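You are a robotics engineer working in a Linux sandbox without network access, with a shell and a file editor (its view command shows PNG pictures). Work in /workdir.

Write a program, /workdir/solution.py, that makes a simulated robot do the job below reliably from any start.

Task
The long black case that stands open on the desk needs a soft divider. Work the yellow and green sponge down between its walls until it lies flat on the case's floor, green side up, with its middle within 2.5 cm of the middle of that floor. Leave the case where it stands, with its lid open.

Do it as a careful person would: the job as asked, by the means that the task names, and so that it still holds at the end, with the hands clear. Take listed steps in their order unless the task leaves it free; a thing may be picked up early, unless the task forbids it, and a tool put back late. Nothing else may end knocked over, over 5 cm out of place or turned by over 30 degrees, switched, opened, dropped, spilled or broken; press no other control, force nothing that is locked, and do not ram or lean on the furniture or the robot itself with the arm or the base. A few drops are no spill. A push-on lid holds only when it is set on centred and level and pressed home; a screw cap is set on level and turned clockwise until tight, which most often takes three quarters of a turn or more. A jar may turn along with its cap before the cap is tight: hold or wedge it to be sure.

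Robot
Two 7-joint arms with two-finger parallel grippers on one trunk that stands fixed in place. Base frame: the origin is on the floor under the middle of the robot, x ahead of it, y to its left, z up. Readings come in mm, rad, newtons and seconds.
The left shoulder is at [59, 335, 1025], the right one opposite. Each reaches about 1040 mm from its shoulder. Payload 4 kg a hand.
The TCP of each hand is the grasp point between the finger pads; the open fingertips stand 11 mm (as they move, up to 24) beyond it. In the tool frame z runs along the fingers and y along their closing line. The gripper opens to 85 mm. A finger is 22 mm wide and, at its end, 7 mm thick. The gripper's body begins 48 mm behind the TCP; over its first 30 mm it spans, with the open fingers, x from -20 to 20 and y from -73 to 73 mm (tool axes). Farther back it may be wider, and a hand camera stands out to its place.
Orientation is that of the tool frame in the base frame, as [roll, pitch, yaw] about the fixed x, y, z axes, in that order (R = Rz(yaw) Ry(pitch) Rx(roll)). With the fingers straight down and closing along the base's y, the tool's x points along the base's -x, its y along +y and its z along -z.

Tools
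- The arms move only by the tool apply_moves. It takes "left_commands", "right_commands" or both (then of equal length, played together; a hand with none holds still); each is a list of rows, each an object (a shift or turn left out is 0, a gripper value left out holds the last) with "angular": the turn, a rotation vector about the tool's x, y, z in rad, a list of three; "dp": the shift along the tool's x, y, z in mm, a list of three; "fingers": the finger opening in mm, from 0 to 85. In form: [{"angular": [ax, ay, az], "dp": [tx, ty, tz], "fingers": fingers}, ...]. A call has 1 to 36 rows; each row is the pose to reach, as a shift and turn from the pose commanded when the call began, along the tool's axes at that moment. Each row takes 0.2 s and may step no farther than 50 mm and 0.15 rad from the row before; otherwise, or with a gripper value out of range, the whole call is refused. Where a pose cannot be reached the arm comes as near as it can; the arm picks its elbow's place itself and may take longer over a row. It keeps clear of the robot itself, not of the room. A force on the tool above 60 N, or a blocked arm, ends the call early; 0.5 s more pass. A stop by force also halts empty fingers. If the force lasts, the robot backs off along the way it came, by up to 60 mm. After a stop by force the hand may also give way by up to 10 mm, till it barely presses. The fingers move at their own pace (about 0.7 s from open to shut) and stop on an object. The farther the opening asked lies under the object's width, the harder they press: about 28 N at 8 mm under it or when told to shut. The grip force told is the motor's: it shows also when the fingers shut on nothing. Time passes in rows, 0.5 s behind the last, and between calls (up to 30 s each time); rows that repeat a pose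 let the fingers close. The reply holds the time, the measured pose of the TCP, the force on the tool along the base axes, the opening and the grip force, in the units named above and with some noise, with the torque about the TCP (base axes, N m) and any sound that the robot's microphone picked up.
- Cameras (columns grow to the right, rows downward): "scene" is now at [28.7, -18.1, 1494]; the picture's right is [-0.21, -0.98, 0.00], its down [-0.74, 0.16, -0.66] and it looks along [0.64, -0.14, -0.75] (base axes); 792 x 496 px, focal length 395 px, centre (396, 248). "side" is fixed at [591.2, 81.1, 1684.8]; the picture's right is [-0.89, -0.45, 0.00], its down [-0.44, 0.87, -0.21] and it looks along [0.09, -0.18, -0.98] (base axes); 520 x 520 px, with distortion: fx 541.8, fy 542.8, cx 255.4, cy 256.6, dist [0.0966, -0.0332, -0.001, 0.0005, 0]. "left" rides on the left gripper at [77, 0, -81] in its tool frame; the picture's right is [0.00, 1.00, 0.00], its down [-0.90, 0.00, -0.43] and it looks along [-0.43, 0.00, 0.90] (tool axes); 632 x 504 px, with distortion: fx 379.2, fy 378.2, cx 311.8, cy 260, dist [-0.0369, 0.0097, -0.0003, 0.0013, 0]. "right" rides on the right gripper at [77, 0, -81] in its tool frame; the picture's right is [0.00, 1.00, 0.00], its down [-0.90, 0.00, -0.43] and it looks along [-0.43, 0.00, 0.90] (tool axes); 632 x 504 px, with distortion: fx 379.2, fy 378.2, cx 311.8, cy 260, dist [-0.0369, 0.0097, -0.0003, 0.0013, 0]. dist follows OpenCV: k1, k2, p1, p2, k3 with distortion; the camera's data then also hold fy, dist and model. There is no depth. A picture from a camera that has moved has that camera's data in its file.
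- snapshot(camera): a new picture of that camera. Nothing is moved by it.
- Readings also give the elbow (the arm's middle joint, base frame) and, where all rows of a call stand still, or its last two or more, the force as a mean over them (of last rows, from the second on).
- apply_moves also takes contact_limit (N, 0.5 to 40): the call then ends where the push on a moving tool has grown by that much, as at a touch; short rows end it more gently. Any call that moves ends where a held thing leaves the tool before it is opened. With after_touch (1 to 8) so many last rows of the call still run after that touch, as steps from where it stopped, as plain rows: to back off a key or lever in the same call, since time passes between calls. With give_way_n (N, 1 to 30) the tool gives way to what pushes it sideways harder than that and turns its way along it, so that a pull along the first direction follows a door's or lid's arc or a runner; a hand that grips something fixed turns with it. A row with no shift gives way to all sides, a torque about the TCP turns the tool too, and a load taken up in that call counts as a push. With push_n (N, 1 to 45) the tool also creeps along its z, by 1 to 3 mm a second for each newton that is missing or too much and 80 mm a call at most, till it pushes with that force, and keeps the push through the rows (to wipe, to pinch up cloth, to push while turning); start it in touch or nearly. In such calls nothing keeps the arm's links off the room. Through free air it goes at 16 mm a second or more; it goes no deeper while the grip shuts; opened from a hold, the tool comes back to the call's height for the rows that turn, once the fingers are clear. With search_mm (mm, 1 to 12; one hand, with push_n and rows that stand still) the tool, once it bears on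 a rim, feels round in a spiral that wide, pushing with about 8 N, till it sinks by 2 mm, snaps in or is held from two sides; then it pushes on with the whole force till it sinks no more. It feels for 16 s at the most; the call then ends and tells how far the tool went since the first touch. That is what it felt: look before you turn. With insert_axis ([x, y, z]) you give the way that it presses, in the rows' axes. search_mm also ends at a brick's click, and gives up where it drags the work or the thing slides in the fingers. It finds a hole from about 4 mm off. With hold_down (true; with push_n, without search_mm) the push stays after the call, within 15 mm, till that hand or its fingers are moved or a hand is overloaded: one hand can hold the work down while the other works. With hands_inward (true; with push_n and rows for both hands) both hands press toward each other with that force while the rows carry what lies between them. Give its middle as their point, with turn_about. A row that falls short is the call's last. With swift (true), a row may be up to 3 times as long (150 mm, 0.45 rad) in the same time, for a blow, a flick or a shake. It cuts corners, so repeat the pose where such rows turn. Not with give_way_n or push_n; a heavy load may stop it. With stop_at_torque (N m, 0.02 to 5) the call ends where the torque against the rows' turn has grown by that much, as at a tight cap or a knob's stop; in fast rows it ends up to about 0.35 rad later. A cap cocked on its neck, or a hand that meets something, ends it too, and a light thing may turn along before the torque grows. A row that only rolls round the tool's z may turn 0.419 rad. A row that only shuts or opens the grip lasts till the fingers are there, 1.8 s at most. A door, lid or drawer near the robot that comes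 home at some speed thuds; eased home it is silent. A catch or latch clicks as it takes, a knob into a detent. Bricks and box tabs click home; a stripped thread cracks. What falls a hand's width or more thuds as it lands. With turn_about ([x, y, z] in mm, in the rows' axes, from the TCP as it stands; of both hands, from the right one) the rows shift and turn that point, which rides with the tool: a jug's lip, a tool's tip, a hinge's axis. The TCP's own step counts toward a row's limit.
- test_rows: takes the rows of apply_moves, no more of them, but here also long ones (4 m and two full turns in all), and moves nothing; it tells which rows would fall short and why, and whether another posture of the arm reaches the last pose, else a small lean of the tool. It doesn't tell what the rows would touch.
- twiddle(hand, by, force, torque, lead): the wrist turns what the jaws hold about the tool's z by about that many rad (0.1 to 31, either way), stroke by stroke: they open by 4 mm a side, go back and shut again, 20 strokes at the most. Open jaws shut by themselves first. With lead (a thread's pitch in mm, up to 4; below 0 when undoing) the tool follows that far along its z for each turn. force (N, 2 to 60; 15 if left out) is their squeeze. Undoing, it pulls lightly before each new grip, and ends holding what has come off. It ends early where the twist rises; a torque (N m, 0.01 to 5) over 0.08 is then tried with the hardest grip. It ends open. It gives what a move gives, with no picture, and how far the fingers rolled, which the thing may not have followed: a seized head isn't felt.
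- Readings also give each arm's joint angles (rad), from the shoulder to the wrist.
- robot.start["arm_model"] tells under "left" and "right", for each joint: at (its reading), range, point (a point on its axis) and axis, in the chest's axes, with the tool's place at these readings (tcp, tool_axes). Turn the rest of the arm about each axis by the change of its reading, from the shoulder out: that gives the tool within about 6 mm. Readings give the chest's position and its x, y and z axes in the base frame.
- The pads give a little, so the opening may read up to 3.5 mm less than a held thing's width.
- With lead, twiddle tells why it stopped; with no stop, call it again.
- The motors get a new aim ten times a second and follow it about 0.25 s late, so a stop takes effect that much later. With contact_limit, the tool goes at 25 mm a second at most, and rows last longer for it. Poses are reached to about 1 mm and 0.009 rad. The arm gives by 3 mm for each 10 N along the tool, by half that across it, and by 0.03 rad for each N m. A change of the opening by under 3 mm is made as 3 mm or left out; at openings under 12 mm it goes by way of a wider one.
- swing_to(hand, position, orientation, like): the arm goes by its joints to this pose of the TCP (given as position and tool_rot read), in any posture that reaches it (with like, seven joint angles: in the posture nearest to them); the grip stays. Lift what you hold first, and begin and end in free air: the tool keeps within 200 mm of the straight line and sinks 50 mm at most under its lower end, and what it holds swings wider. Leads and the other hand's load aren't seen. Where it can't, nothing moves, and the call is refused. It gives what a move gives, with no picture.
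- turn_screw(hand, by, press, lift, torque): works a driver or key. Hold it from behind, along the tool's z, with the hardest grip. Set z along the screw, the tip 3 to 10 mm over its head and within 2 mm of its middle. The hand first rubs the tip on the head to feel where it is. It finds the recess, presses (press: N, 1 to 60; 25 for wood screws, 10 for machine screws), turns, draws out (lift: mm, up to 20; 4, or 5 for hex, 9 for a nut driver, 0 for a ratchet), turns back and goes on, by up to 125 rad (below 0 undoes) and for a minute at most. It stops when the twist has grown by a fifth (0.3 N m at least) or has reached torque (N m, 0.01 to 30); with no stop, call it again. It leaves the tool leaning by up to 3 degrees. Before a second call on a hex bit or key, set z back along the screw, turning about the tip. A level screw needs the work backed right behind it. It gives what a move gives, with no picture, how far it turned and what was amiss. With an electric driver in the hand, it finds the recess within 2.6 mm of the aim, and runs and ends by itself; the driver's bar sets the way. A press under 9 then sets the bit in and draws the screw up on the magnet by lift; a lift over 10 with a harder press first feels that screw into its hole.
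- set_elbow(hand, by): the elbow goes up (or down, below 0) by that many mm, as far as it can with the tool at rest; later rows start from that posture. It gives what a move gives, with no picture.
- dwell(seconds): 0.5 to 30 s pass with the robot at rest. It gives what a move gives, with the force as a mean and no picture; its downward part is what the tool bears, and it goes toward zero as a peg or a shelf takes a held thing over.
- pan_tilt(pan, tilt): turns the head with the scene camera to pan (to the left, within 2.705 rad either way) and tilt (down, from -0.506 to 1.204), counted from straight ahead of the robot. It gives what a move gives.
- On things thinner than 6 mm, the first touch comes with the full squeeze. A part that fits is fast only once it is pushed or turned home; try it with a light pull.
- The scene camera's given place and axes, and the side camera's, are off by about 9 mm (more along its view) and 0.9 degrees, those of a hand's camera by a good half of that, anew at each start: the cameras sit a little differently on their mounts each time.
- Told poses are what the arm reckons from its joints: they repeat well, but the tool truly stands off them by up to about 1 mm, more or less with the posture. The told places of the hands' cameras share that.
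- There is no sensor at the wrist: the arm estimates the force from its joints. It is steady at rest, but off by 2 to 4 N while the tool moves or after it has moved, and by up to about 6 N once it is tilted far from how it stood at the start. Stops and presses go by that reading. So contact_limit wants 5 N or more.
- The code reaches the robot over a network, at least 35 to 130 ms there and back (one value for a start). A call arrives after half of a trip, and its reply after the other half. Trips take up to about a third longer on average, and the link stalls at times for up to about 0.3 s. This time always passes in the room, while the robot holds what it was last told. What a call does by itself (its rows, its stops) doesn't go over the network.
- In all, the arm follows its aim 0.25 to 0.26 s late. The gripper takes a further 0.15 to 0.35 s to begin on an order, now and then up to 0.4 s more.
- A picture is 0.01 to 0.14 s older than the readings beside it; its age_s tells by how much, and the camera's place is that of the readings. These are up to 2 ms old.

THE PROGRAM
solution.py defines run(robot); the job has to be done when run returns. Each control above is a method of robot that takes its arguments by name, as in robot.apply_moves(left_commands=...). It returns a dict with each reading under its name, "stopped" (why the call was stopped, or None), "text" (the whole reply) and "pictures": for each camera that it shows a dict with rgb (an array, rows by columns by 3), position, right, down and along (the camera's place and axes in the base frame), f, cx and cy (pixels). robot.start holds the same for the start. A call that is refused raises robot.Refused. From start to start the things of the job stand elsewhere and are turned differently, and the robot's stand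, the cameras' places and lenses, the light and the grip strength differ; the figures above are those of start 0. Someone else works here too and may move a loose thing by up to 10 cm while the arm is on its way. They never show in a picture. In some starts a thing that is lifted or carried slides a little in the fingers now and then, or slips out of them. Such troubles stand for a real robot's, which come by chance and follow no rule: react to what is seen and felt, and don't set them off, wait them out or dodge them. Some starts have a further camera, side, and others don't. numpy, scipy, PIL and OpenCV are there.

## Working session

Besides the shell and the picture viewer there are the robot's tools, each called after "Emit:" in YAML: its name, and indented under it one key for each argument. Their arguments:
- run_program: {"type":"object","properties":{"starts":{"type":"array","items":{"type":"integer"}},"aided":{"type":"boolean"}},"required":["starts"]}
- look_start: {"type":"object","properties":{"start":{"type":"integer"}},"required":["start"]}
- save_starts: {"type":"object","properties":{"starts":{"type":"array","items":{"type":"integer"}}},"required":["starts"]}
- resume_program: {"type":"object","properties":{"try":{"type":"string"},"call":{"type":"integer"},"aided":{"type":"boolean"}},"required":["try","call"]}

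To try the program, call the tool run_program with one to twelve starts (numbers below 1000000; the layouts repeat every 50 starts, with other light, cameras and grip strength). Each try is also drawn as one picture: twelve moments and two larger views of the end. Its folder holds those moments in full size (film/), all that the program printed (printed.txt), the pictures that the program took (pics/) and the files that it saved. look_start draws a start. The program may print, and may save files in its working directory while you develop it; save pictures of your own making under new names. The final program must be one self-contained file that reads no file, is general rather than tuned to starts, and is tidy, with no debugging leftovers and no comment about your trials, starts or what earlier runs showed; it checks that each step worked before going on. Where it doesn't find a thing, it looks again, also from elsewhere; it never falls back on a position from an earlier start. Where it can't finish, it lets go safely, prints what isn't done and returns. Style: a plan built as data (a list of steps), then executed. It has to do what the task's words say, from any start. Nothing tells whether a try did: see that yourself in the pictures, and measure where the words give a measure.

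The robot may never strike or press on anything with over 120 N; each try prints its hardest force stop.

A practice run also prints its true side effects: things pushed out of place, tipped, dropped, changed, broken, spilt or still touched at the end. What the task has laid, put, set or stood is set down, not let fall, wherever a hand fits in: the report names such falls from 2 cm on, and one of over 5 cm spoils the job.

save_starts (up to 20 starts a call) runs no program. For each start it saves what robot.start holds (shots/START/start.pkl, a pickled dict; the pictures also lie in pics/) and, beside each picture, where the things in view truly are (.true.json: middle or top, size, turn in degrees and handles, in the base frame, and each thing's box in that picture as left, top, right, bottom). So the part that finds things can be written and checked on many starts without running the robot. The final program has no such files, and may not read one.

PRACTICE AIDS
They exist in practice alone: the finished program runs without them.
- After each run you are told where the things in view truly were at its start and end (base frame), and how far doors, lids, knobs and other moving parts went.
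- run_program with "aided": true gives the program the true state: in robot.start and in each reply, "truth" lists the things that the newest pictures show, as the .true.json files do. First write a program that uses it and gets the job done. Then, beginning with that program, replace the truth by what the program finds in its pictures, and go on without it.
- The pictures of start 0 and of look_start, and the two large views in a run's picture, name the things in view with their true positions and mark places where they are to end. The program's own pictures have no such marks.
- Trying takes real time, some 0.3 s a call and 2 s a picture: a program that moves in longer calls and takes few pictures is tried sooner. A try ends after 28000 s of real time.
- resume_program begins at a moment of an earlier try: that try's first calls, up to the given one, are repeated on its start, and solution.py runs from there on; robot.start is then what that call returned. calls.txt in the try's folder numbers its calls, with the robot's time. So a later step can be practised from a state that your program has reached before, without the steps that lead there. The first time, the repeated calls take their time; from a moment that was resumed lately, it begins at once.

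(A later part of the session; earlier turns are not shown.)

View /tmp/m.png

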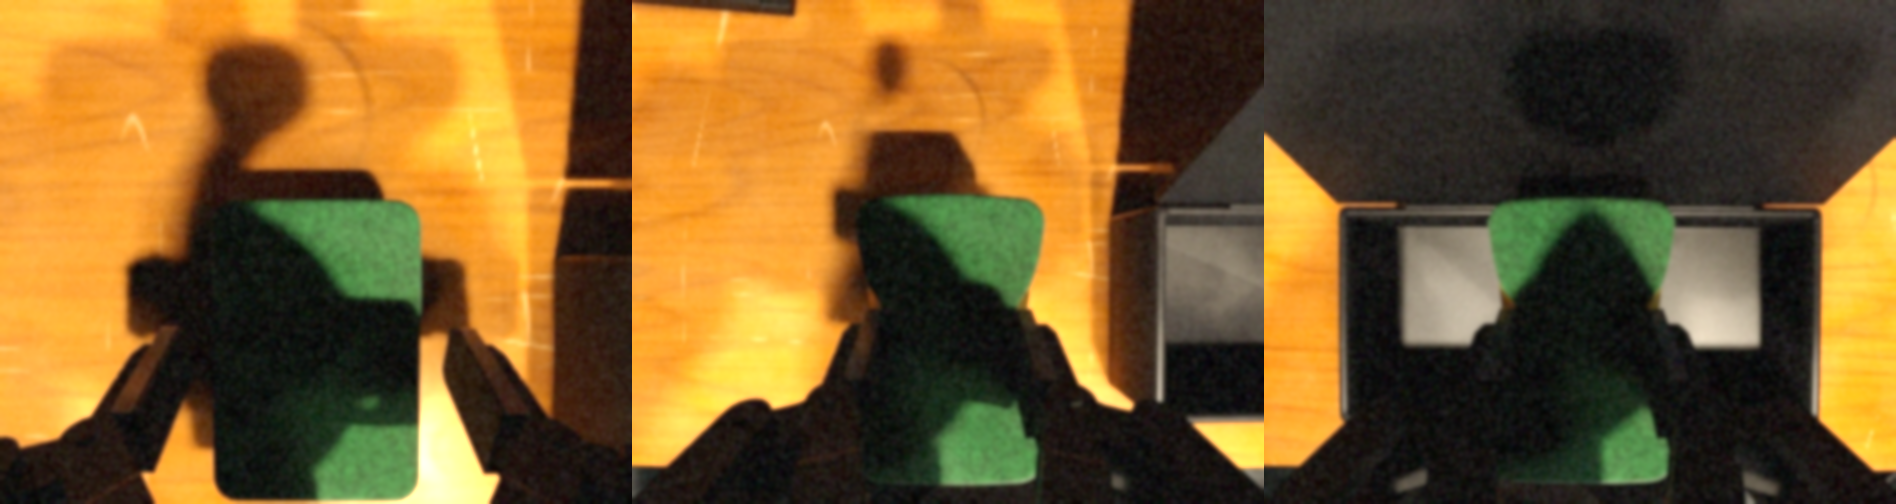

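```bash
cd /workdir && cp solution.py dev/final_run027.py && cp dev/p1.py dev/p1_run027.py && cp dev/p2.py dev/p2_run027.py && wc -l dev/p1.py dev/p2.py solution.py && cat dev/p1.py
```

```text
  339 dev/p1.py
  639 dev/p2.py
  978 solution.py
 1956 total
"""Wedge the sponge crosswise into the open case, as a divider that lies flat on the case's floor.

The sponge is a little longer than the case is wide inside. A hand takes it by its long sides, lowers it
between the walls and lets go; the fingertips then press down each end till the camera shows it flat.
A sponge that lies too near the case or too far off for that grip is first slid to a better spot.
The hands lean forward to reach the desk and carry their cameras on top, so these look nearly straight down.

Lengths are in mm and angles in rad. A pose is (x, y, z, yaw, pitch, roll, stretch along its own x).
The case's origin is the middle of its underside, with x toward the lid. The sponge's origin is the middle
of its green face, with x along its length.
"""
import itertools

import cv2
import numpy as np
from scipy.ndimage import map_coordinates
from scipy.optimize import least_squares
from scipy.spatial.transform import Rotation

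DESK_GUESS = 750.0                     # only seeds the search; the height is then measured
SPONGE = np.array([96.0, 66.0, 32.0])
CASE = np.array([100.0, 220.0, 52.0])
WALL = 5.0                             # thickness of the case's walls and floor
LID_SLOPE = np.radians(65)
SEATED = WALL + SPONGE[2]              # height of the green face over the desk when the job is done

REST_JOINTS = [-0.15, 0.17, -0.05, 1.95, -0.1, 0.6, 0.3]
LEANS = np.radians(np.arange(25, 66))  # how far a hand may lean forward from the vertical
STEEPEST_IN_CASE = np.radians(49)      # beyond this the knuckles meet the front wall too early
CRUISE = 185.0                         # height of the TCP over the desk that clears the lid
OPEN, GRIP, PRESS = 85.0, 42.0, 28.0   # finger openings
LIFT = np.array([0, 0, 20, 0, 0, 0, 0])  # change of pose that takes the sponge just off the desk
DENT = 6.0                             # how deep the fingertips press into the sponge to slide it
FORE = -2.5                            # the sponge enters a little nearer the front wall than the lid
SETBACKS = 8                           # how often the plan may go back to an earlier step


class Setback(Exception):
    """A step has not worked. `resume` is the step to go on from, or None if there is no way on."""

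    def __init__(self, reason, resume="survey"):
        super().__init__(reason)
        self.resume = resume


# ---------------------------------------------------------------- shapes

def turn(axis, angle):
    return Rotation.from_euler(axis, angle).as_matrix()


def wrap(angle):
    """The angle folded into half a turn around zero."""
    return (angle + np.pi / 2) % np.pi - np.pi / 2


def make_pose(origin, yaw=0.0):
    return np.r_[origin, yaw, 0.0, 0.0, 1.0]


def pose_from(origin, axes):
    return np.r_[origin, Rotation.from_matrix(axes).as_euler("ZYX"), 1.0]


def frame(pose):
    return turn("ZYX", pose[3:6])


def place(pose, points):
    """Points of a thing's own frame, in the base frame."""
    return (np.asarray(points, float) * [pose[6], 1, 1]) @ frame(pose).T + pose[:3]


def local(pose, points):
    """Points of the base frame, in a thing's own frame."""
    return (np.asarray(points, float) - pose[:3]) @ frame(pose)


def box(low, high):
    return np.array(list(itertools.product(*zip(low, high))), float)


def rounded(half_a, half_b, radius):
    """The rim of a rectangle with rounded corners."""
    arc = np.linspace(0, np.pi / 2, 4)
    corner = np.c_[half_a + radius * (np.cos(arc) - 1), half_b + radius * (np.sin(arc) - 1)]
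    return np.vstack([corner * signs for signs in itertools.product((-1, 1), repeat=2)])


HINGE = np.array([CASE[0] / 2, 0, CASE[2]])
LID_AXES = turn("y", -LID_SLOPE)
BODY = np.array([(-49.5, -109.0, 0.0), (49.5, 109.0, 51.0)])  # opposite corners, less the rounded edges
LID = np.array([(0.6, -109.0, -4.5), (103.7, 109.0, -0.7)])   # the same in the lid's axes, from the hinge
CASE_SOLIDS = [box(*BODY), box(*LID) @ LID_AXES.T + HINGE]
SPONGE_SOLID = box(-SPONGE * [0.5, 0.5, 1], SPONGE * [0.5, 0.5, 0])
GREEN = np.array([(x, y, z) for x, y in rounded(47.1, 32.2, 7.3) for z in (-1.5, -6.0)])
PINCHED = GREEN * [1, 0.93, 1]                                # a grip on the middle narrows the ends too
OPEN_PADS = [np.array([(x, side * y, z - 8.2) for x, z in rounded(10.7, 19, 4.5) for y in (42.5, 48.9)])
             for side in (-1, 1)]


def tip_reach(opening):
    """How far the fingertips stand beyond the TCP; the linkage moves them forward as they shut."""
    return np.sqrt(57.5 ** 2 - (opening / 2 - 5.5) ** 2) - 33.0


def gripper_solids(opening):
    """Convex parts that enclose the fingers and the body, in the tool frame."""
    tip, inner = tip_reach(opening), opening / 2
    solids = [box((-20, -73, -80), (20, 73, -50))]
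    for side in (-1, 1):
        def section(half_width, thickness, z):
            return box((-half_width, side * inner, z), (half_width, side * (inner + thickness), z))[::2]
        solids += [np.r_[section(11, 8, tip), section(11, 13, tip - 12), section(12, 15, tip - 35)],
                   np.r_[section(12, 15, tip - 35), section(14, 31, tip - 48), section(14, 31, -55)]]
    return solids


def skin(solids):
    """Points spread over convex solids: their corners and points between each two of them."""
    return np.array([a + share * (b - a) for solid in solids for a, b in itertools.combinations(solid, 2)
                     for share in np.linspace(0, 1, 5)])


def gripper_skin(*openings):
    """Points on the gripper at these openings, in the tool frame."""
    return np.vstack([skin(gripper_solids(opening)) for opening in openings])


def fingertips(axes):
    """The way from the TCP to the edge with which the leaning fingers press."""
    return axes @ [-11, 0, tip_reach(PRESS) - 1]


def case_gap(case, points):
    """The least distance from these points to the case's body, taken as solid, and to its lid."""
    def gap(bounds, spots):
        return np.linalg.norm(spots - np.clip(spots, *bounds), axis=1).min()

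    spots = local(case, points)
    return min(gap(BODY, spots), gap(LID, (spots - HINGE) @ LID_AXES))


def leaning(lean, heading=0.0):
    """Tool axes with the fingers down and forward, closing across the heading, and the camera on top."""
    return turn("z", heading) @ turn("y", -lean) @ np.diag([1.0, -1.0, -1.0])


# ---------------------------------------------------------------- seeing

class View:
    """One picture, with its camera's geometry and the colour maps that tell desk, case and sponge apart."""

    def __init__(self, picture, shift=(0, 0, 0)):
        self.axes = np.array([picture[key] for key in ("right", "down", "along")], float)
        self.eye = np.array(picture["position"], float) + np.asarray(shift) @ self.axes
        self.focal = np.array([picture["f"], picture.get("fy", picture["f"])], float)
        self.centre = np.array([picture["cx"], picture["cy"]], float)
        self.dist = np.array(picture.get("dist", np.zeros(5)), float)
        red, green, blue = cv2.split(cv2.GaussianBlur(picture["rgb"].astype(np.float32), (0, 0), 0.9))
        self.warmth = np.sqrt(np.maximum(np.maximum(red, green) - blue, 0) + 20)
        tint = (red - blue) / (red + blue + 12)
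        self.wood = np.clip((tint - 0.15) / 0.35, 0, 1)
        self.not_grey = np.maximum(self.wood, np.clip((-tint - 0.08) / 0.15, 0, 1))
        leafy = np.minimum((green - red) / (green + red + 8), (green - blue) / (green + blue + 8))
        self.not_green = 1 - np.clip(leafy / 0.13, 0, 1)
        self.redness = (red - green) / 10
        self.hidden = np.zeros(red.shape, np.uint8)

    def project(self, points):
        ray = (np.asarray(points, float) - self.eye) @ self.axes.T
        depth = np.maximum(ray[..., 2], 1.0)
        x, y = np.clip(ray[..., 0] / depth, -1.5, 1.5), np.clip(ray[..., 1] / depth, -1.5, 1.5)
        k1, k2, p1, p2, k3 = self.dist
        r2 = x * x + y * y
        gain = 1 + r2 * (k1 + r2 * (k2 + r2 * k3))
        bent = [x * gain + 2 * p1 * x * y + p2 * (r2 + 2 * x * x),
                y * gain + 2 * p2 * x * y + p1 * (r2 + 2 * y * y)]
        return np.stack(bent, -1) * self.focal + self.centre

    def lift(self, pixels, height):
        """Where the rays through these pixels meet a level plane."""
        plain = (np.asarray(pixels, float).reshape(-1, 1, 2) - self.centre) / self.focal
        plain = cv2.undistortPoints(plain, np.eye(3), self.dist)[:, 0]
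        rays = np.c_[plain, np.ones(len(plain))] @ self.axes
        return self.eye + rays * ((height - self.eye[2]) / np.minimum(rays[:, 2], -1e-3))[:, None]

    def hide(self, points):
        """Mark what lies behind the convex hull of these points as unseen."""
        cv2.fillConvexPoly(self.hidden, cv2.convexHull(self.project(points).astype(np.int32)), 1)

    def shows(self, pixels):
        rows, cols = self.hidden.shape
        u, v = np.moveaxis(np.round(pixels).astype(int), -1, 0)
        inside = (u >= 2) & (u < cols - 2) & (v >= 2) & (v < rows - 2)
        return inside & (self.hidden[v.clip(0, rows - 1), u.clip(0, cols - 1)] == 0)

    def sample(self, layer, pixels):
        return map_coordinates(getattr(self, layer), [pixels[..., 1], pixels[..., 0]], order=1, mode="nearest")


def outline(view, solids, pose, spacing):
    """Points on the silhouette of joined convex solids, in their own frame, with outward image normals."""
    flat = [view.project(place(pose, solid)).astype(np.float32) for solid in solids]
    orders = [cv2.convexHull(pixels, returnPoints=False)[:, 0] for pixels in flat]
    points, normals = [], []
    for k, (solid, pixels, order) in enumerate(zip(solids, flat, orders)):
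        others = [flat[j][orders[j]] for j in range(len(solids)) if j != k]
        for a, b in zip(order, np.roll(order, -1)):
            edge = pixels[b] - pixels[a]
            normal = np.array([edge[1], -edge[0]]) / max(np.linalg.norm(edge), 1e-6)
            count = int(round(np.linalg.norm(solid[b] - solid[a]) / spacing))
            for share in (np.arange(count) + 0.5) / max(count, 1):
                beside = tuple((pixels[a] + share * edge + 8 * normal).tolist())
                if all(cv2.pointPolygonTest(hull, beside, False) < 0 for hull in others):
                    points.append(solid[a] + share * (solid[b] - solid[a]))
                    normals.append(normal)
    return np.reshape(points, (-1, 3)), np.reshape(normals, (-1, 2))


def contrast(view, layer, points, normals, shifts, gap):
    """For each shift of an outline: how much higher the layer is `gap` pixels outside it than inside."""
    pixels = view.project(points + shifts[:, None])
    outer, inner = pixels + gap * normals, pixels - gap * normals
    seen = view.shows(outer) & view.shows(inner)
    return ((view.sample(layer, outer) - view.sample(layer, inner)) * seen).sum(1) / (seen.sum(1) + 10)


def find_edges(view, solids, pose, spacing, layer, reach):
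    """Search across the outline, `reach` pixels each way, for the steepest outward rise of the layer."""
    points, normals = outline(view, solids, pose, spacing)
    pixels = view.project(place(pose, points))
    seen = view.shows(pixels + 3 * normals) & view.shows(pixels - 3 * normals)
    points, normals, pixels = points[seen], normals[seen], pixels[seen]
    steps = np.arange(-reach - 1.5, reach + 1.6, 0.25)
    probes = pixels[:, None] + steps[:, None] * normals[:, None]
    profile = view.sample(layer, probes)
    rise = (profile[:, 12:] - profile[:, :-12]) * view.shows(probes[:, 6:-6])
    weight = np.maximum(rise - 0.8 * rise.max(1, keepdims=True), 0) + 1e-9
    weight *= np.abs(steps[6:-6] - steps[6:-6][rise.argmax(1), None]) < 2
    edges = pixels + (weight @ steps[6:-6] / weight.sum(1))[:, None] * normals
    found = rise.max(1) > {"wood": 0.15, "not_green": 0.15, "warmth": 0.6, "redness": 0.4}[layer]
    return view, points[found], normals[found], edges[found], len(points)


def fit_outline(views, solids, pose, free, passes, spacing, slack=1.5):
    """Adjust the `free` numbers of a pose till its silhouette lies on the edges in the views.

    Gives the pose, the share of the outline in sight that has an edge within `slack` pixels,
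    and the length in sight.
    """
    start, pose = np.array(pose, float), np.array(pose, float)
    units = np.array([1, 1, 1, 0.02, 0.02, 0.02, 0.02])[free]
    for layer, reach in passes:
        matches = [find_edges(view, solids, pose, spacing, layer, reach) for view in views]
        if sum(len(match[1]) for match in matches) < 12:
            return start, 0.0, spacing * sum(match[4] for match in matches)

        def misses(change):
            pose[free] = start[free] + change * units
            return np.concatenate([((view.project(place(pose, points)) - edges) * normals).sum(1)
                                   for view, points, normals, edges, _ in matches])

        best = least_squares(lambda change: np.r_[misses(change), 0.03 * change],
                             (pose - start)[free] / units, loss="cauchy", f_scale=max(reach / 4, 0.7))
        close = np.sum(np.abs(misses(best.x)) < slack)
    in_sight = sum(match[4] for match in matches)
    return pose, close / in_sight, spacing * in_sight


def mount_shift(view, tcp, axes):
    """How far a hand camera sits off its told place, from its open fingertips seen against the desk."""
    pads = [pad @ axes.T for pad in OPEN_PADS]
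    across, along = np.arange(-13, 13.1, 1.0), np.arange(-26, 26.1, 2.0)
    shifts = np.array(list(itertools.product(across, across, along))) @ view.axes
    points, normals = outline(view, pads, make_pose(tcp), 1.2)
    tips = (points @ axes)[:, 2] > 3
    score = contrast(view, "warmth", tcp + points[tips], normals[tips], shifts, 3)
    pose = make_pose(tcp + shifts[score.argmax()])
    view.hidden[int(view.project(pose[:3] + axes @ [0, 0, 11])[1]):] = 1
    pose, support, _ = fit_outline([view], pads, pose, [0, 1, 2], [("warmth", 5), ("warmth", 4)], 0.7, 2.5)
    return view.axes @ (tcp - pose[:3]), support


def search_case(view, centre, spans, pitch, yaws):
    """Rough poses of the case around `centre`, best first: a dark shape with desk all around it."""
    inner = np.vstack([0.7 * solid + 0.3 * solid.mean(0) for solid in CASE_SOLIDS])
    shifts = pitch * np.array([(x - 4.5, y - 4.5, 0) for x in range(10) for y in range(10)])
    tiles = [np.arange(5 * pitch - span, span, 10 * pitch) for span in spans]
    results = []
    for dx, dy in itertools.product(*tiles):
        tile = []
        for yaw in yaws:
            pose = make_pose(centre + np.array([dx, dy, 0]), yaw)
            points, normals = outline(view, CASE_SOLIDS, pose, 15)
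            gap = view.focal[0] * 2 * pitch / np.linalg.norm(pose[:3] - view.eye)
            score = contrast(view, "wood", place(pose, points), normals, shifts, gap)
            score -= view.sample("not_grey", view.project(place(pose, inner) + shifts[:, None])).mean(1)
            tile.append((score.max(), make_pose(pose[:3] + shifts[score.argmax()], yaw)))
        results.append(max(tile, key=lambda result: result[0]))
    return sorted(results, key=lambda result: -result[0])


def fit_case(view, pose, free=(0, 1, 3)):
    passes = [("wood", 16), ("wood", 8), ("warmth", 4), ("warmth", 3)]
    return fit_outline([view], CASE_SOLIDS, pose, list(free), passes, 3)


def case_has_left(view, pose):
    """Whether bare desk shows where the case's opening and lid should be."""
    opening = [(x, y, CASE[2]) for x in np.linspace(-40, 40, 9) for y in np.linspace(-100, 100, 21)]
    lid = np.array([(x, y, 0) for x in np.linspace(15, 95, 9) for y in np.linspace(-100, 100, 21)])
    pixels = view.project(place(pose, np.vstack([opening, lid @ LID_AXES.T + HINGE])))
    return np.sum(view.sample("wood", pixels[view.shows(pixels)]) > 0.8) > 12


def search_sponge(view, height, case):
    """Rough poses, best first, of green patches of the sponge's size that lie on the desk or at the case."""
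    mask = (cv2.GaussianBlur(view.not_green, (0, 0), 0.8) < 0.5).astype(np.uint8)
    mask = cv2.morphologyEx(mask, cv2.MORPH_OPEN, np.ones((3, 3), np.uint8))
    ring = np.array([(65 * np.cos(a), 50 * np.sin(a), 0) for a in np.linspace(0, 2 * np.pi, 24)])
    results = []
    for contour in cv2.findContours(mask, cv2.RETR_EXTERNAL, cv2.CHAIN_APPROX_NONE)[0]:
        rim = view.lift(contour, height)[:, :2].astype(np.float32)
        middle, sides, angle = cv2.minAreaRect(rim)
        fill = cv2.contourArea(rim) / max(sides[0] * sides[1], 1)
        misfit = np.abs(np.log(np.sort(np.maximum(sides, 1))[::-1] / SPONGE[:2])).sum() + 1 - fill
        pose = make_pose([*middle, height], wrap(np.radians(angle + (90 if sides[0] < sides[1] else 0))))
        if case_gap(case, [pose[:3]]) > 40:
            around = view.project(place(pose, ring))
            misfit += 1 - np.median(np.r_[view.sample("wood", around[view.shows(around)]), 0])
        if misfit < 1.0:
            results.append((misfit + np.linalg.norm(pose[:2] - case[:2]) / 1000, pose))
    return [pose for _, pose in sorted(results, key=lambda result: result[0])]


def fit_sponge(views, pose, free=(0, 1, 3), reach=14, layer=GREEN):
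    passes = [("not_green", reach), ("not_green", reach / 2), ("not_green", 5), ("redness", 4)]
    return fit_outline(views, [layer], pose, list(free), passes, 2, slack=2.5)
```

```bash
cd /workdir && cat dev/p2.py
```

```text
# ---------------------------------------------------------------- moving

class Arm:
    """One arm, with its hand and that hand's camera."""

    def __init__(self, job, name):
        self.job, self.name = job, name
        start = job.robot.start
        model = start["arm_model"][name]
        shoulder, elbow, wrist = np.array(model["point"], float)[[1, 3, 5]]
        self.shoulder = shoulder @ np.array(start["chest axes"]) + start["chest position"]
        self.span = np.linalg.norm(elbow - shoulder) + np.linalg.norm(wrist - elbow) - 17
        self.hand_length = np.linalg.norm(model["tcp"] - wrist)
        self.rest = np.array([520, 1.1 * self.shoulder[1], 1000])
        camera = start["pictures"][name]
        self.eye = (camera["position"] - self.tcp) @ self.axes
        self.along, self.down = camera["along"] @ self.axes, camera["down"] @ self.axes
        self.mount = None

    def reading(self, key):
        return self.job.readings[f"{self.name}_{key}"]

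    @property
    def tcp(self):
        return np.array(self.reading("position"), float)

    @property
    def axes(self):
        return turn("xyz", self.reading("tool_rot"))

    def reaches(self, tcp, axes):
        return np.linalg.norm(tcp - self.hand_length * axes[:, 2] - self.shoulder) <= self.span

    def play(self, rows, **limits):
        self.job.readings = self.job.robot.apply_moves(**{f"{self.name}_commands": rows}, **limits)
        return self.job.readings["stopped"]

    def grip(self, opening):
        if abs(self.reading("gripper_width") - opening) > 1.5:
            self.play([{"fingers": opening}])

    def slide(self, tcp, axes, step, **limits):
        """One straight move with two rows to settle; gives the reason if it was stopped."""
        shift = (tcp - self.tcp) @ self.axes
        swing = Rotation.from_matrix(self.axes.T @ axes).as_rotvec()
        count = int(np.clip(np.ceil(max(np.linalg.norm(shift) / step, np.linalg.norm(swing) / 0.12)), 1, 34))
        shares = np.minimum(np.arange(1, count + 3) / count, 1)
        return self.play([{"dp": (share * shift).tolist(), "angular": (share * swing).tolist()}
                          for share in shares], **limits)

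    def move(self, tcp, axes=None, step=35, within=4.0):
        """A straight move through free air, repeated if it ends more than `within` off."""
        axes = self.axes if axes is None else axes
        for _ in range(2):
            stopped = self.slide(tcp, axes, step)
            if stopped:
                raise Setback(f"the {self.name} hand was stopped: {stopped}")
            if np.linalg.norm(self.tcp - tcp) <= within:
                return
        if np.linalg.norm(self.tcp - tcp) > 6:
            raise Setback(f"the {self.name} hand fell short of its aim")

    def lower(self, tcp, axes, force):
        """A slow move that ends early at this force; gives the height by which it fell short."""
        self.slide(tcp, axes, 5, contact_limit=force)
        return self.tcp[2] - tcp[2]

    def rise(self, height):
        """Go straight up to this height, leaning further if the arm cannot reach it otherwise."""
        tcp = np.r_[self.tcp[:2], height]
        if self.tcp[2] < height - 5:
            options = [self.axes @ turn("y", more) for more in np.radians(np.arange(0, 30))]
            self.move(tcp, next((axes for axes in options if self.reaches(tcp, axes)), self.axes), 20)

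    def travel(self, tcp, axes):
        """Go to a pose by a way that passes over the lid."""
        cruise = self.job.case[2] + CRUISE
        self.rise(cruise)
        above = np.r_[tcp[:2], max(tcp[2], cruise)]
        if above[2] > tcp[2] + 5:
            options = [axes @ turn("y", more) for more in np.radians(np.arange(0, 30))]
            self.move(above, next((option for option in options if self.reaches(above, option)), axes))
        self.move(tcp, axes)

    def park(self):
        if np.linalg.norm(self.tcp - self.rest) > 20:
            self.travel(self.rest, leaning(LEANS[0]))

    def take_turn(self):
        """Clear the desk of the other hand."""
        for arm in self.job.arms:
            if arm is not self:
                arm.park()

    def viewpoint(self, target, heading, height, below):
        """The least leaning pose from which the camera, `height` over a target, sees it `below` its axis."""
        for lean in LEANS:
            axes = leaning(lean, heading)
            ray = axes @ (self.along + np.tan(below) * self.down)
            tcp = target + ray * height / ray[2] - axes @ self.eye
            if self.reaches(tcp, axes):
                return tcp, axes
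        raise Setback(f"the {self.name} hand cannot get over what it has to look at", None)

    def look(self):
        return self.view(self.job.picture(self.name))

    def view(self, picture):
        """A picture just taken by the hand's camera, corrected for its mount and with the gripper masked."""
        view = View(picture, np.zeros(3) if self.mount is None else self.mount)
        for solid in gripper_solids(self.reading("gripper_width")):
            view.hide(self.tcp + solid @ self.axes.T)
        return view


class Hold:
    """How the sponge sits in a hand: the tool's place and axes in the sponge's frame."""

    def __init__(self, arm, lean, raised=0.0):
        self.arm, self.axes = arm, leaning(lean)
        self.offset = np.array([-12 * np.sin(lean), 0, raised])

    def tool(self, sponge):
        """The tool's pose that goes with this pose of the sponge."""
        return place(sponge, self.offset), frame(sponge) @ self.axes

    def sponge(self):
        """The sponge's pose that goes with the tool's pose now."""
        axes = self.arm.axes @ self.axes.T
        return pose_from(self.arm.tcp - axes @ self.offset, axes)


class Job:
    """The robot and what is known so far."""

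    def __init__(self, robot):
        self.robot, self.readings = robot, robot.start
        self.arms = [Arm(self, name) for name in ("left", "right")]
        self.case = make_pose([0, 0, DESK_GUESS])
        self.sponge = None
        self.overview = None    # the picture that the case was found in, and its pose by that picture
        self.hold = None
        self.trail = []         # the poses that the held sponge has been carried through

    def picture(self, camera):
        return self.robot.snapshot(camera=camera)["pictures"][camera]

    def in_case(self, x, y, z):
        """A level pose of the sponge, lying across the case, at this place of the case's frame."""
        return make_pose(place(self.case, [x, y, z]), self.case[3])

    def over_case(self, x=FORE, y=0.0):
        return self.in_case(x, y, CASE[2] + SPONGE[2] + 20)

    def upright_reach(self, arm, point):
        """The least lean with which this arm gets its TCP to a point."""
        return next((lean for lean in LEANS if arm.reaches(point, leaning(lean, self.case[3]))), LEANS[-1])

    def nearest_arm(self, point):
        return min(self.arms, key=lambda arm: np.linalg.norm(point[:2] - arm.shoulder[:2]))


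# ---------------------------------------------------------------- finding

def overviews(job):
    """Pictures of the desk from ever other places: the head's first, then the hands'."""
    for pan, tilt in ((0, 0.75), (0.3, 0.65), (-0.3, 0.65)):
        job.readings = job.robot.pan_tilt(pan=pan, tilt=tilt)
        yield View(job.picture("scene"))
    for arm in job.arms:
        for share in (0.2, 1.0):
            arm.travel(np.array([680, share * arm.shoulder[1], 1050]), leaning(np.radians(45)))
            yield arm.look()
        arm.park()


def calibrate(job, arm):
    """Learn how a hand's camera sits on its mount, once each open fingertip has been seen over bare desk."""
    arm.take_turn()
    arm.grip(OPEN)
    side, brightest = np.sign(arm.shoulder[1]), 0
    for x, y in ((-45, 70), (-45, -70), (-65, -35), (-65, 120), (10, 90), (10, -60)):
        arm.travel(*arm.viewpoint(place(job.case, [x, side * y, 0]), job.case[3], 295, np.radians(13)))
        tips = View(job.picture(arm.name))
        tips.warmth = brightest = np.maximum(brightest, tips.warmth)
        shift, support = mount_shift(tips, arm.tcp, arm.axes)
        if support > 0.85:
            break
    if support < 0.5:
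        raise Setback(f"the {arm.name} hand's fingertips could not be made out")
    arm.mount = shift


def measure_case(job, arm):
    """Measure the case from above; gives the view that it was measured in."""
    if arm.mount is None:
        calibrate(job, arm)
    arm.take_turn()
    arm.grip(OPEN)
    for x in (-80, -74, -90, -60):
        arm.travel(*arm.viewpoint(place(job.case, [x, 0, 0]), job.case[3], 285, np.radians(13)))
        view = arm.look()
        yaws = job.case[3] + np.radians(np.arange(-30, 31, 5))
        rough = search_case(view, job.case[:3], (105, 105), 7, yaws)[0][1]
        pose, support, length = fit_case(view, rough, (0, 1, 2, 3))
        moved = np.linalg.norm(pose[:2] - job.case[:2])
        if support > 0.6:
            job.case = pose
            if length > 400 and moved < 30:
                return view
    raise Setback("the case could not be measured")


def measure_sponge(job, arm, view):
    """The sponge's pose in space, from this view and one more from beside it."""
    inward = np.sign(arm.shoulder[1] - arm.tcp[1])
    arm.move(arm.tcp + [-5, 60 * inward, 0])
    views = [view, arm.look()]
    matches = []
    for height in job.case[2] + np.arange(25, 100, 5):
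        first, second = (search_sponge(each, height, job.case)[:1] for each in views)
        if first and second:
            matches.append((np.linalg.norm(first[0][:2] - second[0][:2]), first[0]))
    if not matches:
        raise Setback("the sponge is not where it was expected")
    rough = min(matches, key=lambda match: match[0])[1]
    fits = [fit_sponge(views, np.r_[rough[:4], slant, rough[5:]], range(7)) for slant in (0, 0.55, -0.55)]
    pose, support, _ = max(fits, key=lambda fit: fit[1])
    if support < 0.5:
        raise Setback("the sponge's green face could not be measured")
    return pose


def track_sponge(job, arm, allowed):
    """Look again at a sponge that should lie as it did; gives the small change of its pose."""
    seen, support, _ = fit_sponge([arm.look()], job.sponge)
    if support < 0.5 or np.linalg.norm(seen[:2] - job.sponge[:2]) > allowed:
        raise Setback("the sponge has moved")
    change, job.sponge = seen - job.sponge, seen
    return change


def track_case(job, view):
    """Follow the small shifts that touches give the light case."""
    pose, support, _ = fit_case(view, job.case)
    if support < 0.4:
        raise Setback("the case has moved")
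    job.case = pose


def check_hold(job):
    """Make sure that the sponge is in the hand; gives the view, and how far the sponge sits off its hold."""
    hold = job.hold
    view, expected = hold.arm.look(), hold.sponge()
    gripper = view.hidden.copy()
    view.hidden[int(view.project(place(expected, [26, 0, 0]))[1]):] = 1
    seen, support, _ = fit_sponge([view], expected, (0, 1, 2, 3), 30, PINCHED)
    view.hidden = gripper
    if hold.arm.reading("grasp_force") < 1.5 and support < 0.5:
        job.trail = []
        raise Setback("the sponge is not in the hand")
    slid = local(expected, seen[:3])
    if support < 0.4 or np.any(np.abs(slid) > [12, 12, 17]) or abs(seen[3] - expected[3]) > 0.2:
        raise Setback("the sponge sits badly in the hand")
    view.hide(place(seen, SPONGE_SOLID * 1.1))
    return view, seen - expected


# ---------------------------------------------------------------- planning

def both_ways(sponge):
    """The sponge's pose, named from each end that does not point back at the robot."""
    ways = [frame(sponge) @ turn("z", end) for end in (0, np.pi)]
    return [pose_from(sponge[:3], axes) for axes in ways if axes[0, 0] > -0.3]


def spares_case(job, gripper, tcp, axes):
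    """Whether these points of the gripper keep off the case on the way straight down to a pose."""
    points = tcp + gripper @ axes.T
    return all(case_gap(job.case, points + [0, 0, up]) > 4 for up in range(0, 130, 10))


def find_hold(job, sponge):
    """The most upright hold in which one hand can take the sponge, sparing the case, and put it in.

    Gives the hold and the sponge's pose as that hold names it; or None.
    """
    on_case = sponge[2] > job.case[2] + SPONGE[2] + 4 and case_gap(job.case, [sponge[:3]]) < 45
    gripper = gripper_skin(OPEN, (OPEN + GRIP) / 2, GRIP)
    for lean, arm, source in itertools.product(LEANS[LEANS <= STEEPEST_IN_CASE], job.arms, both_ways(sponge)):
        hold = Hold(arm, lean)
        tcp, axes = hold.tool(source)
        if arm.reaches(tcp + [0, 0, 75], axes) and arm.reaches(*hold.tool(job.over_case())):
            if on_case or spares_case(job, gripper, tcp, axes):
                return hold, source
    return None


def free_spots(job):
    """Poses beside the case where the overview shows room for the sponge, its own place counted as free."""
    view, case = job.overview
    patch = np.array([(x, y, 0) for x in np.linspace(-62, 62, 9) for y in np.linspace(-55, 55, 9)])
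    for side, y, x in itertools.product((1, -1), (205, 235), (-15, 5)):
        spots = patch + [x, side * y, 0]
        bare = view.sample("wood", view.project(place(case, spots))) > 0.5
        own = np.abs(local(job.sponge, place(job.case, spots))[:, :2] - [15, 0]) < [85, 55]
        if np.all(bare | own.all(1)):
            for yaw in np.radians([0, 20, -20, 40, -40]):
                yield make_pose(place(job.case, [x, side * y, SPONGE[2]]), job.case[3] + yaw)


def drag_route(job, arm):
    """The tool's poses for sliding the sponge, and then turning it, to the nearest spot that has a hold."""
    start = job.sponge
    body, gripper = place(start, skin([SPONGE_SOLID * 0.9])), gripper_skin(PRESS)
    spots = list(free_spots(job))
    spots.sort(key=lambda spot: np.linalg.norm(spot[:2] - start[:2]) + 100 * abs(spot[3] - job.case[3]))
    for spot in spots:
        way = np.linspace(0, 1, 8)[:, None] * (spot[:3] - start[:3])
        if min(case_gap(job.case, body + step) for step in way) == 0 or not find_hold(job, spot):
            continue
        half = wrap(spot[3] - start[3]) / 2
        stops = [(start[:3] + step, -half) for step in way] + [(spot[:3], half)]
        for lean in LEANS[::2]:
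            tools = [(point, leaning(lean, heading)) for point, heading in stops]
            route = [(point - [0, 0, DENT] - fingertips(axes), axes) for point, axes in tools]
            if all(arm.reaches(tcp + [0, 0, 75], axes) and spares_case(job, gripper, tcp, axes)
                   for tcp, axes in route):
                return route[:1] + route[-2:]
    raise Setback("the sponge can neither be taken where it lies nor slid from there", None)


def clear_route(job, goal):
    """The lowest way for the held sponge to `goal`, as poses, that keeps it and the gripper off the case."""
    hold, start = job.hold, job.hold.sponge()
    load = np.vstack([skin([SPONGE_SOLID]), hold.offset + gripper_skin(GRIP) @ hold.axes.T])
    for height in (start[2], job.over_case()[2], job.case[2] + CRUISE + 10):
        first, last = (np.r_[pose[:2], max(height, start[2]), pose[3:]] for pose in (start, goal))
        way = [first + share * (last - first) for share in np.linspace(0, 1, 20)]
        if min(case_gap(job.case, place(pose, load)) for pose in way) > 4:
            return [first, last, goal]
    raise Setback("there is no clear way to carry the sponge")


# ---------------------------------------------------------------- handling

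def hover(job, arm, opening, tcp, axes):
    """Bring the hand above a pose at the sponge and look again; gives the change of the sponge's pose."""
    if arm.mount is None:
        measure_case(job, arm)
    arm.take_turn()
    arm.grip(opening)
    arm.travel(tcp + [0, 0, 45], axes)
    return track_sponge(job, arm, 10)


def carry(job, poses):
    for pose in poses:
        tcp, axes = job.hold.tool(pose)
        if np.linalg.norm(tcp - job.hold.arm.tcp) > 1.5 or np.abs(axes - job.hold.arm.axes).max() > 0.02:
            job.trail.append(job.hold.sponge())
            job.hold.arm.move(tcp, axes, step=20, within=1.5)


def let_go(job):
    """Put a held sponge down where its trail begins, going back a little above it; open and raise the hand."""
    if job.hold is None:
        return
    hold, trail = job.hold, job.trail
    job.hold, job.trail = None, []
    if trail and hold.arm.reading("grasp_force") >= 1.0:
        if len(trail) > 1:
            for pose in [hold.sponge(), *reversed(trail[1:])]:
                hold.arm.slide(*hold.tool(pose + LIFT), 20)
        hold.arm.lower(*hold.tool(trail[0]), 10)
    hold.arm.grip(OPEN)
    hold.arm.rise(job.case[2] + CRUISE)


def press_end(job, arm, end):
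    """Press one end of the sponge (-1 front, 1 back) onto the floor with both fingertips."""
    lean = job.upright_reach(arm, place(job.case, [25, 0, CASE[2] + 75]))
    axes = leaning(lean, job.case[3])
    edge = fingertips(axes)
    inside, depth = CASE[0] / 2 - WALL - 4.5, SEATED - 10
    x = inside - 22 * np.cos(lean) if end > 0 else (CASE[2] - depth) * np.tan(lean) - inside
    y = local(job.case, job.sponge[:3])[1]
    arm.move(place(job.case, [x, y, CASE[2] + 45]) - edge, axes)
    track_case(job, arm.look())
    arm.move(place(job.case, [x, y, CASE[2] + 28]) - edge, axes, within=1.5)
    arm.lower(place(job.case, [x, y, depth]) - edge, axes, 14)
    arm.move(arm.tcp + [0, 0, 55], axes, step=12)


# ---------------------------------------------------------------- how things stand

def always(job):
    return True


def is_held(job):
    return job.hold is not None


def is_outside(job):
    """Whether the sponge does not yet reach down crosswise between the walls."""
    x, y, z = local(job.case, job.sponge[:3])
    return abs(x) > 15 or abs(y) > 85 or z > CASE[2] + 22 or abs(wrap(job.sponge[3] - job.case[3])) > 0.4


def is_awkward(job):
    return is_outside(job) and not find_hold(job, job.sponge)


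def is_off_centre(job):
    return abs(local(job.case, job.sponge[:3])[1]) > 17


# ---------------------------------------------------------------- the steps

def ready(job):
    """Bring both hands to the sides, out of the head's view, with their cameras on top."""
    orientation = Rotation.from_matrix(leaning(LEANS[0])).as_euler("xyz").tolist()
    for arm in job.arms:
        try:
            job.readings = job.robot.swing_to(hand=arm.name, position=arm.rest.tolist(),
                                              orientation=orientation, like=REST_JOINTS)
        except job.robot.Refused as refusal:
            unwind = -np.sign(arm.reading("joint angles")[-1] * arm.shoulder[1])  # the arms mirror each other
            arm.slide(arm.rest, arm.axes @ turn("z", unwind), 35)
            raise Setback(f"the {arm.name} hand could not swing round: {refusal}", "ready")
        if np.linalg.norm(arm.tcp - arm.rest) > 20:
            raise Setback(f"the {arm.name} hand did not get ready", "ready")


def survey(job):
    """Find the case and the sponge roughly."""
    withdraw(job)
    job.overview = None
    for view in overviews(job):
        if job.overview is None:
            yaws = np.radians(np.arange(-60, 61, 10))
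            score, rough = search_case(view, np.array([800, 0, job.case[2]]), (300, 600), 10, yaws)[0]
            if score < 0.55:
                continue
            job.case = fit_case(view, rough)[0]
            job.overview = view, job.case
        found = search_sponge(view, job.case[2] + SPONGE[2], job.case)
        if found:
            job.sponge = found[0]
            return
    missing = "the sponge's green side" if job.overview else "the case"
    raise Setback(f"{missing} is nowhere to be seen", None)


def measure(job):
    """Measure both things from above, with the hand that is likely to take the sponge."""
    likely = find_hold(job, make_pose(job.sponge[:3], job.case[3]))
    arm = likely[0].arm if likely else job.nearest_arm(job.sponge)
    found = search_sponge(measure_case(job, arm), job.case[2] + SPONGE[2], job.case)
    if found and case_gap(job.case, [found[0][:3]]) < 20:  # the head sees little of a sponge that lies there
        job.sponge = found[0]
    for _ in range(3):
        arm.take_turn()
        arm.travel(*arm.viewpoint(job.sponge[:3], 0.0, 260, np.radians(3)))
        view = arm.look()
        found = search_sponge(view, job.case[2] + SPONGE[2], job.case)
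        if not found:
            break
        pose, support, _ = fit_sponge([view], found[0])
        moved, job.sponge = np.linalg.norm(pose[:2] - job.sponge[:2]), pose
        if moved < 45:
            if support < 0.75 or case_gap(job.case, place(pose, skin([SPONGE_SOLID * 0.9]))) == 0:
                job.sponge = measure_sponge(job, arm, view)
            return
        arm = job.nearest_arm(job.sponge)
    raise Setback("the sponge is not where it was seen")


def drag(job):
    """Slide the sponge, with two fingertips on its top, to a spot from which one hand can put it in."""
    arm = job.nearest_arm(job.sponge)
    route = drag_route(job, arm)
    hover(job, arm, PRESS, *route[0])
    if arm.lower(*route[0], 14) > DENT:
        raise Setback("the fingers met something on their way down")
    for tcp, axes in route[1:]:
        if arm.slide(tcp, axes, 6, contact_limit=20):
            raise Setback("the sponge would not slide")
    job.sponge = make_pose(arm.tcp + fingertips(arm.axes) + [0, 0, DENT], job.case[3])
    arm.rise(job.case[2] + CRUISE)
    measure(job)


def take(job):
    """Grip the sponge by its long sides, watching it on the way down, and lift it a little."""
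    found = find_hold(job, job.sponge)
    if not found:
        raise Setback("the sponge still lies awkwardly", "drag")
    hold, source = found
    source = source + hover(job, hold.arm, OPEN, *hold.tool(source))
    if hold.arm.lower(*hold.tool(source), 10) > 5:
        raise Setback("the fingers met something on their way down")
    source = source + track_sponge(job, hold.arm, 4)
    job.hold = hold
    hold.arm.grip(GRIP)
    carry(job, [source + LIFT])
    job.trail = [source]
    check_hold(job)


def bring(job):
    """Lift the sponge, draw it back from the lid, and carry it along the case to the middle."""
    x, y, _ = local(job.case, job.hold.sponge()[:3])
    carry(job, clear_route(job, job.over_case(min(x, FORE), y)))
    view, _ = check_hold(job)
    head, (overview, case) = View(job.picture("scene")), job.overview
    same_gaze = np.allclose(head.axes, overview.axes, atol=0.01)
    if case_has_left(view, job.case) or (same_gaze and case_has_left(head, case)):
        raise Setback("the case has moved")
    carry(job, [job.over_case()])


def wedge(job):
    """Centre the sponge between the walls, push it down till its middle is on the floor, and let go."""
    hold, arm = job.hold, job.hold.arm
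    for _ in range(3):
        view, slid = check_hold(job)
        track_case(job, view)
        if case_has_left(view, job.case):
            raise Setback("the case has moved")
        slid[2] = 0
        error = job.over_case() - slid - hold.sponge()
        carry(job, [job.over_case() - slid])
        if np.linalg.norm(error[:2]) < 4:
            break
    job.sponge = job.in_case(FORE, 0, SEATED)
    tcp, axes = hold.tool(job.sponge - slid)
    knuckle = (gripper_solids(GRIP)[0] @ axes.T)[:, 2].min()
    tcp[2] = max(tcp[2], job.case[2] + CASE[2] + 5 - knuckle)
    short = arm.lower(tcp, axes, 20)
    job.trail = []
    let_go(job)
    if short > 12:
        raise Setback("the sponge would not go down between the walls")


def shift(job):
    """Pinch a sponge that slants into the case by its high end, and slide it along to the middle."""
    high = max(place(job.sponge, [(-32, 0, 0), (32, 0, 0)]), key=lambda point: point[2])
    x, y, z = local(job.case, high)
    raised = max(0, CASE[2] + 27 - z)
    if raised > 12:
        raise Setback("the sponge sits too deep to be slid along", None)
    arm = job.nearest_arm(high)
    arm.take_turn()
    source, goal = make_pose(high, job.sponge[3]), job.in_case(x, 0, z)
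    hold = Hold(arm, max(job.upright_reach(arm, pose[:3] + [0, 0, 60]) for pose in (source, goal)), raised)
    arm.travel(*hold.tool(source + 2 * LIFT))
    arm.grip(OPEN)
    if arm.lower(*hold.tool(source), 10) > 5:
        raise Setback("the fingers met something on their way down")
    job.hold = hold
    arm.grip(GRIP)
    for pose in (source + LIFT / 3, goal + LIFT / 3, goal):
        arm.move(*hold.tool(pose), step=8)
    let_go(job)


def press(job):
    """Press the sponge's ends down in turn till the camera shows it flat on the floor."""
    arm = job.nearest_arm(job.case)
    for rounds in range(6):
        job.sponge = measure_sponge(job, arm, measure_case(job, arm))
        if is_outside(job) or is_off_centre(job):
            raise Setback("the sponge does not lie across the case's middle", "drag")
        heights = local(job.case, place(job.sponge, SPONGE_SOLID[1::2]))[:, 2] - SEATED
        if rounds and heights.max() < 4:
            off = np.linalg.norm(local(job.case, job.sponge[:3])[:2])
            print(f"The sponge lies flat across the case, {off:.0f} mm from the middle of its floor.")
            return
        arm.grip(PRESS)
        for end in (-1, 1, -1, 1):
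            press_end(job, arm, end)
    raise Setback("the sponge was not seen to stay down", None)


def withdraw(job):
    """Take both hands back to the sides."""
    for arm in job.arms:
        arm.park()


# (name, what to do, when it is needed)
PLAN = [
    ("ready", ready, always),
    ("survey", survey, always),
    ("measure", measure, always),
    ("drag", drag, is_awkward),
    ("take", take, is_outside),
    ("bring", bring, is_held),
    ("wedge", wedge, is_held),
    ("shift", shift, is_off_centre),
    ("press", press, always),
    ("withdraw", withdraw, always),
]


def attempt(step, job):
    """Run a step; gives its Setback, if it had one."""
    try:
        step(job)
    except Setback as setback:
        return setback
    except job.robot.Refused as refusal:
        return Setback(f"a call was refused: {refusal}")
    return None


def run(robot):
    job = Job(robot)
    names = [name for name, _, _ in PLAN]
    index = setbacks = 0
    while index < len(PLAN):
        name, step, needed = PLAN[index]
        setback = attempt(step, job) if needed(job) else None
        if setback is None:
            index += 1
            continue
        print(f"{name}: {setback}")
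        setbacks += 1
        attempt(let_go, job)
        if setback.resume is None or setbacks > SETBACKS:
            attempt(withdraw, job)
            print(f"Not done: the sponge has not been seen seated with the hands clear. Stopped at '{name}'.")
            return
        index = names.index(setback.resume)
```

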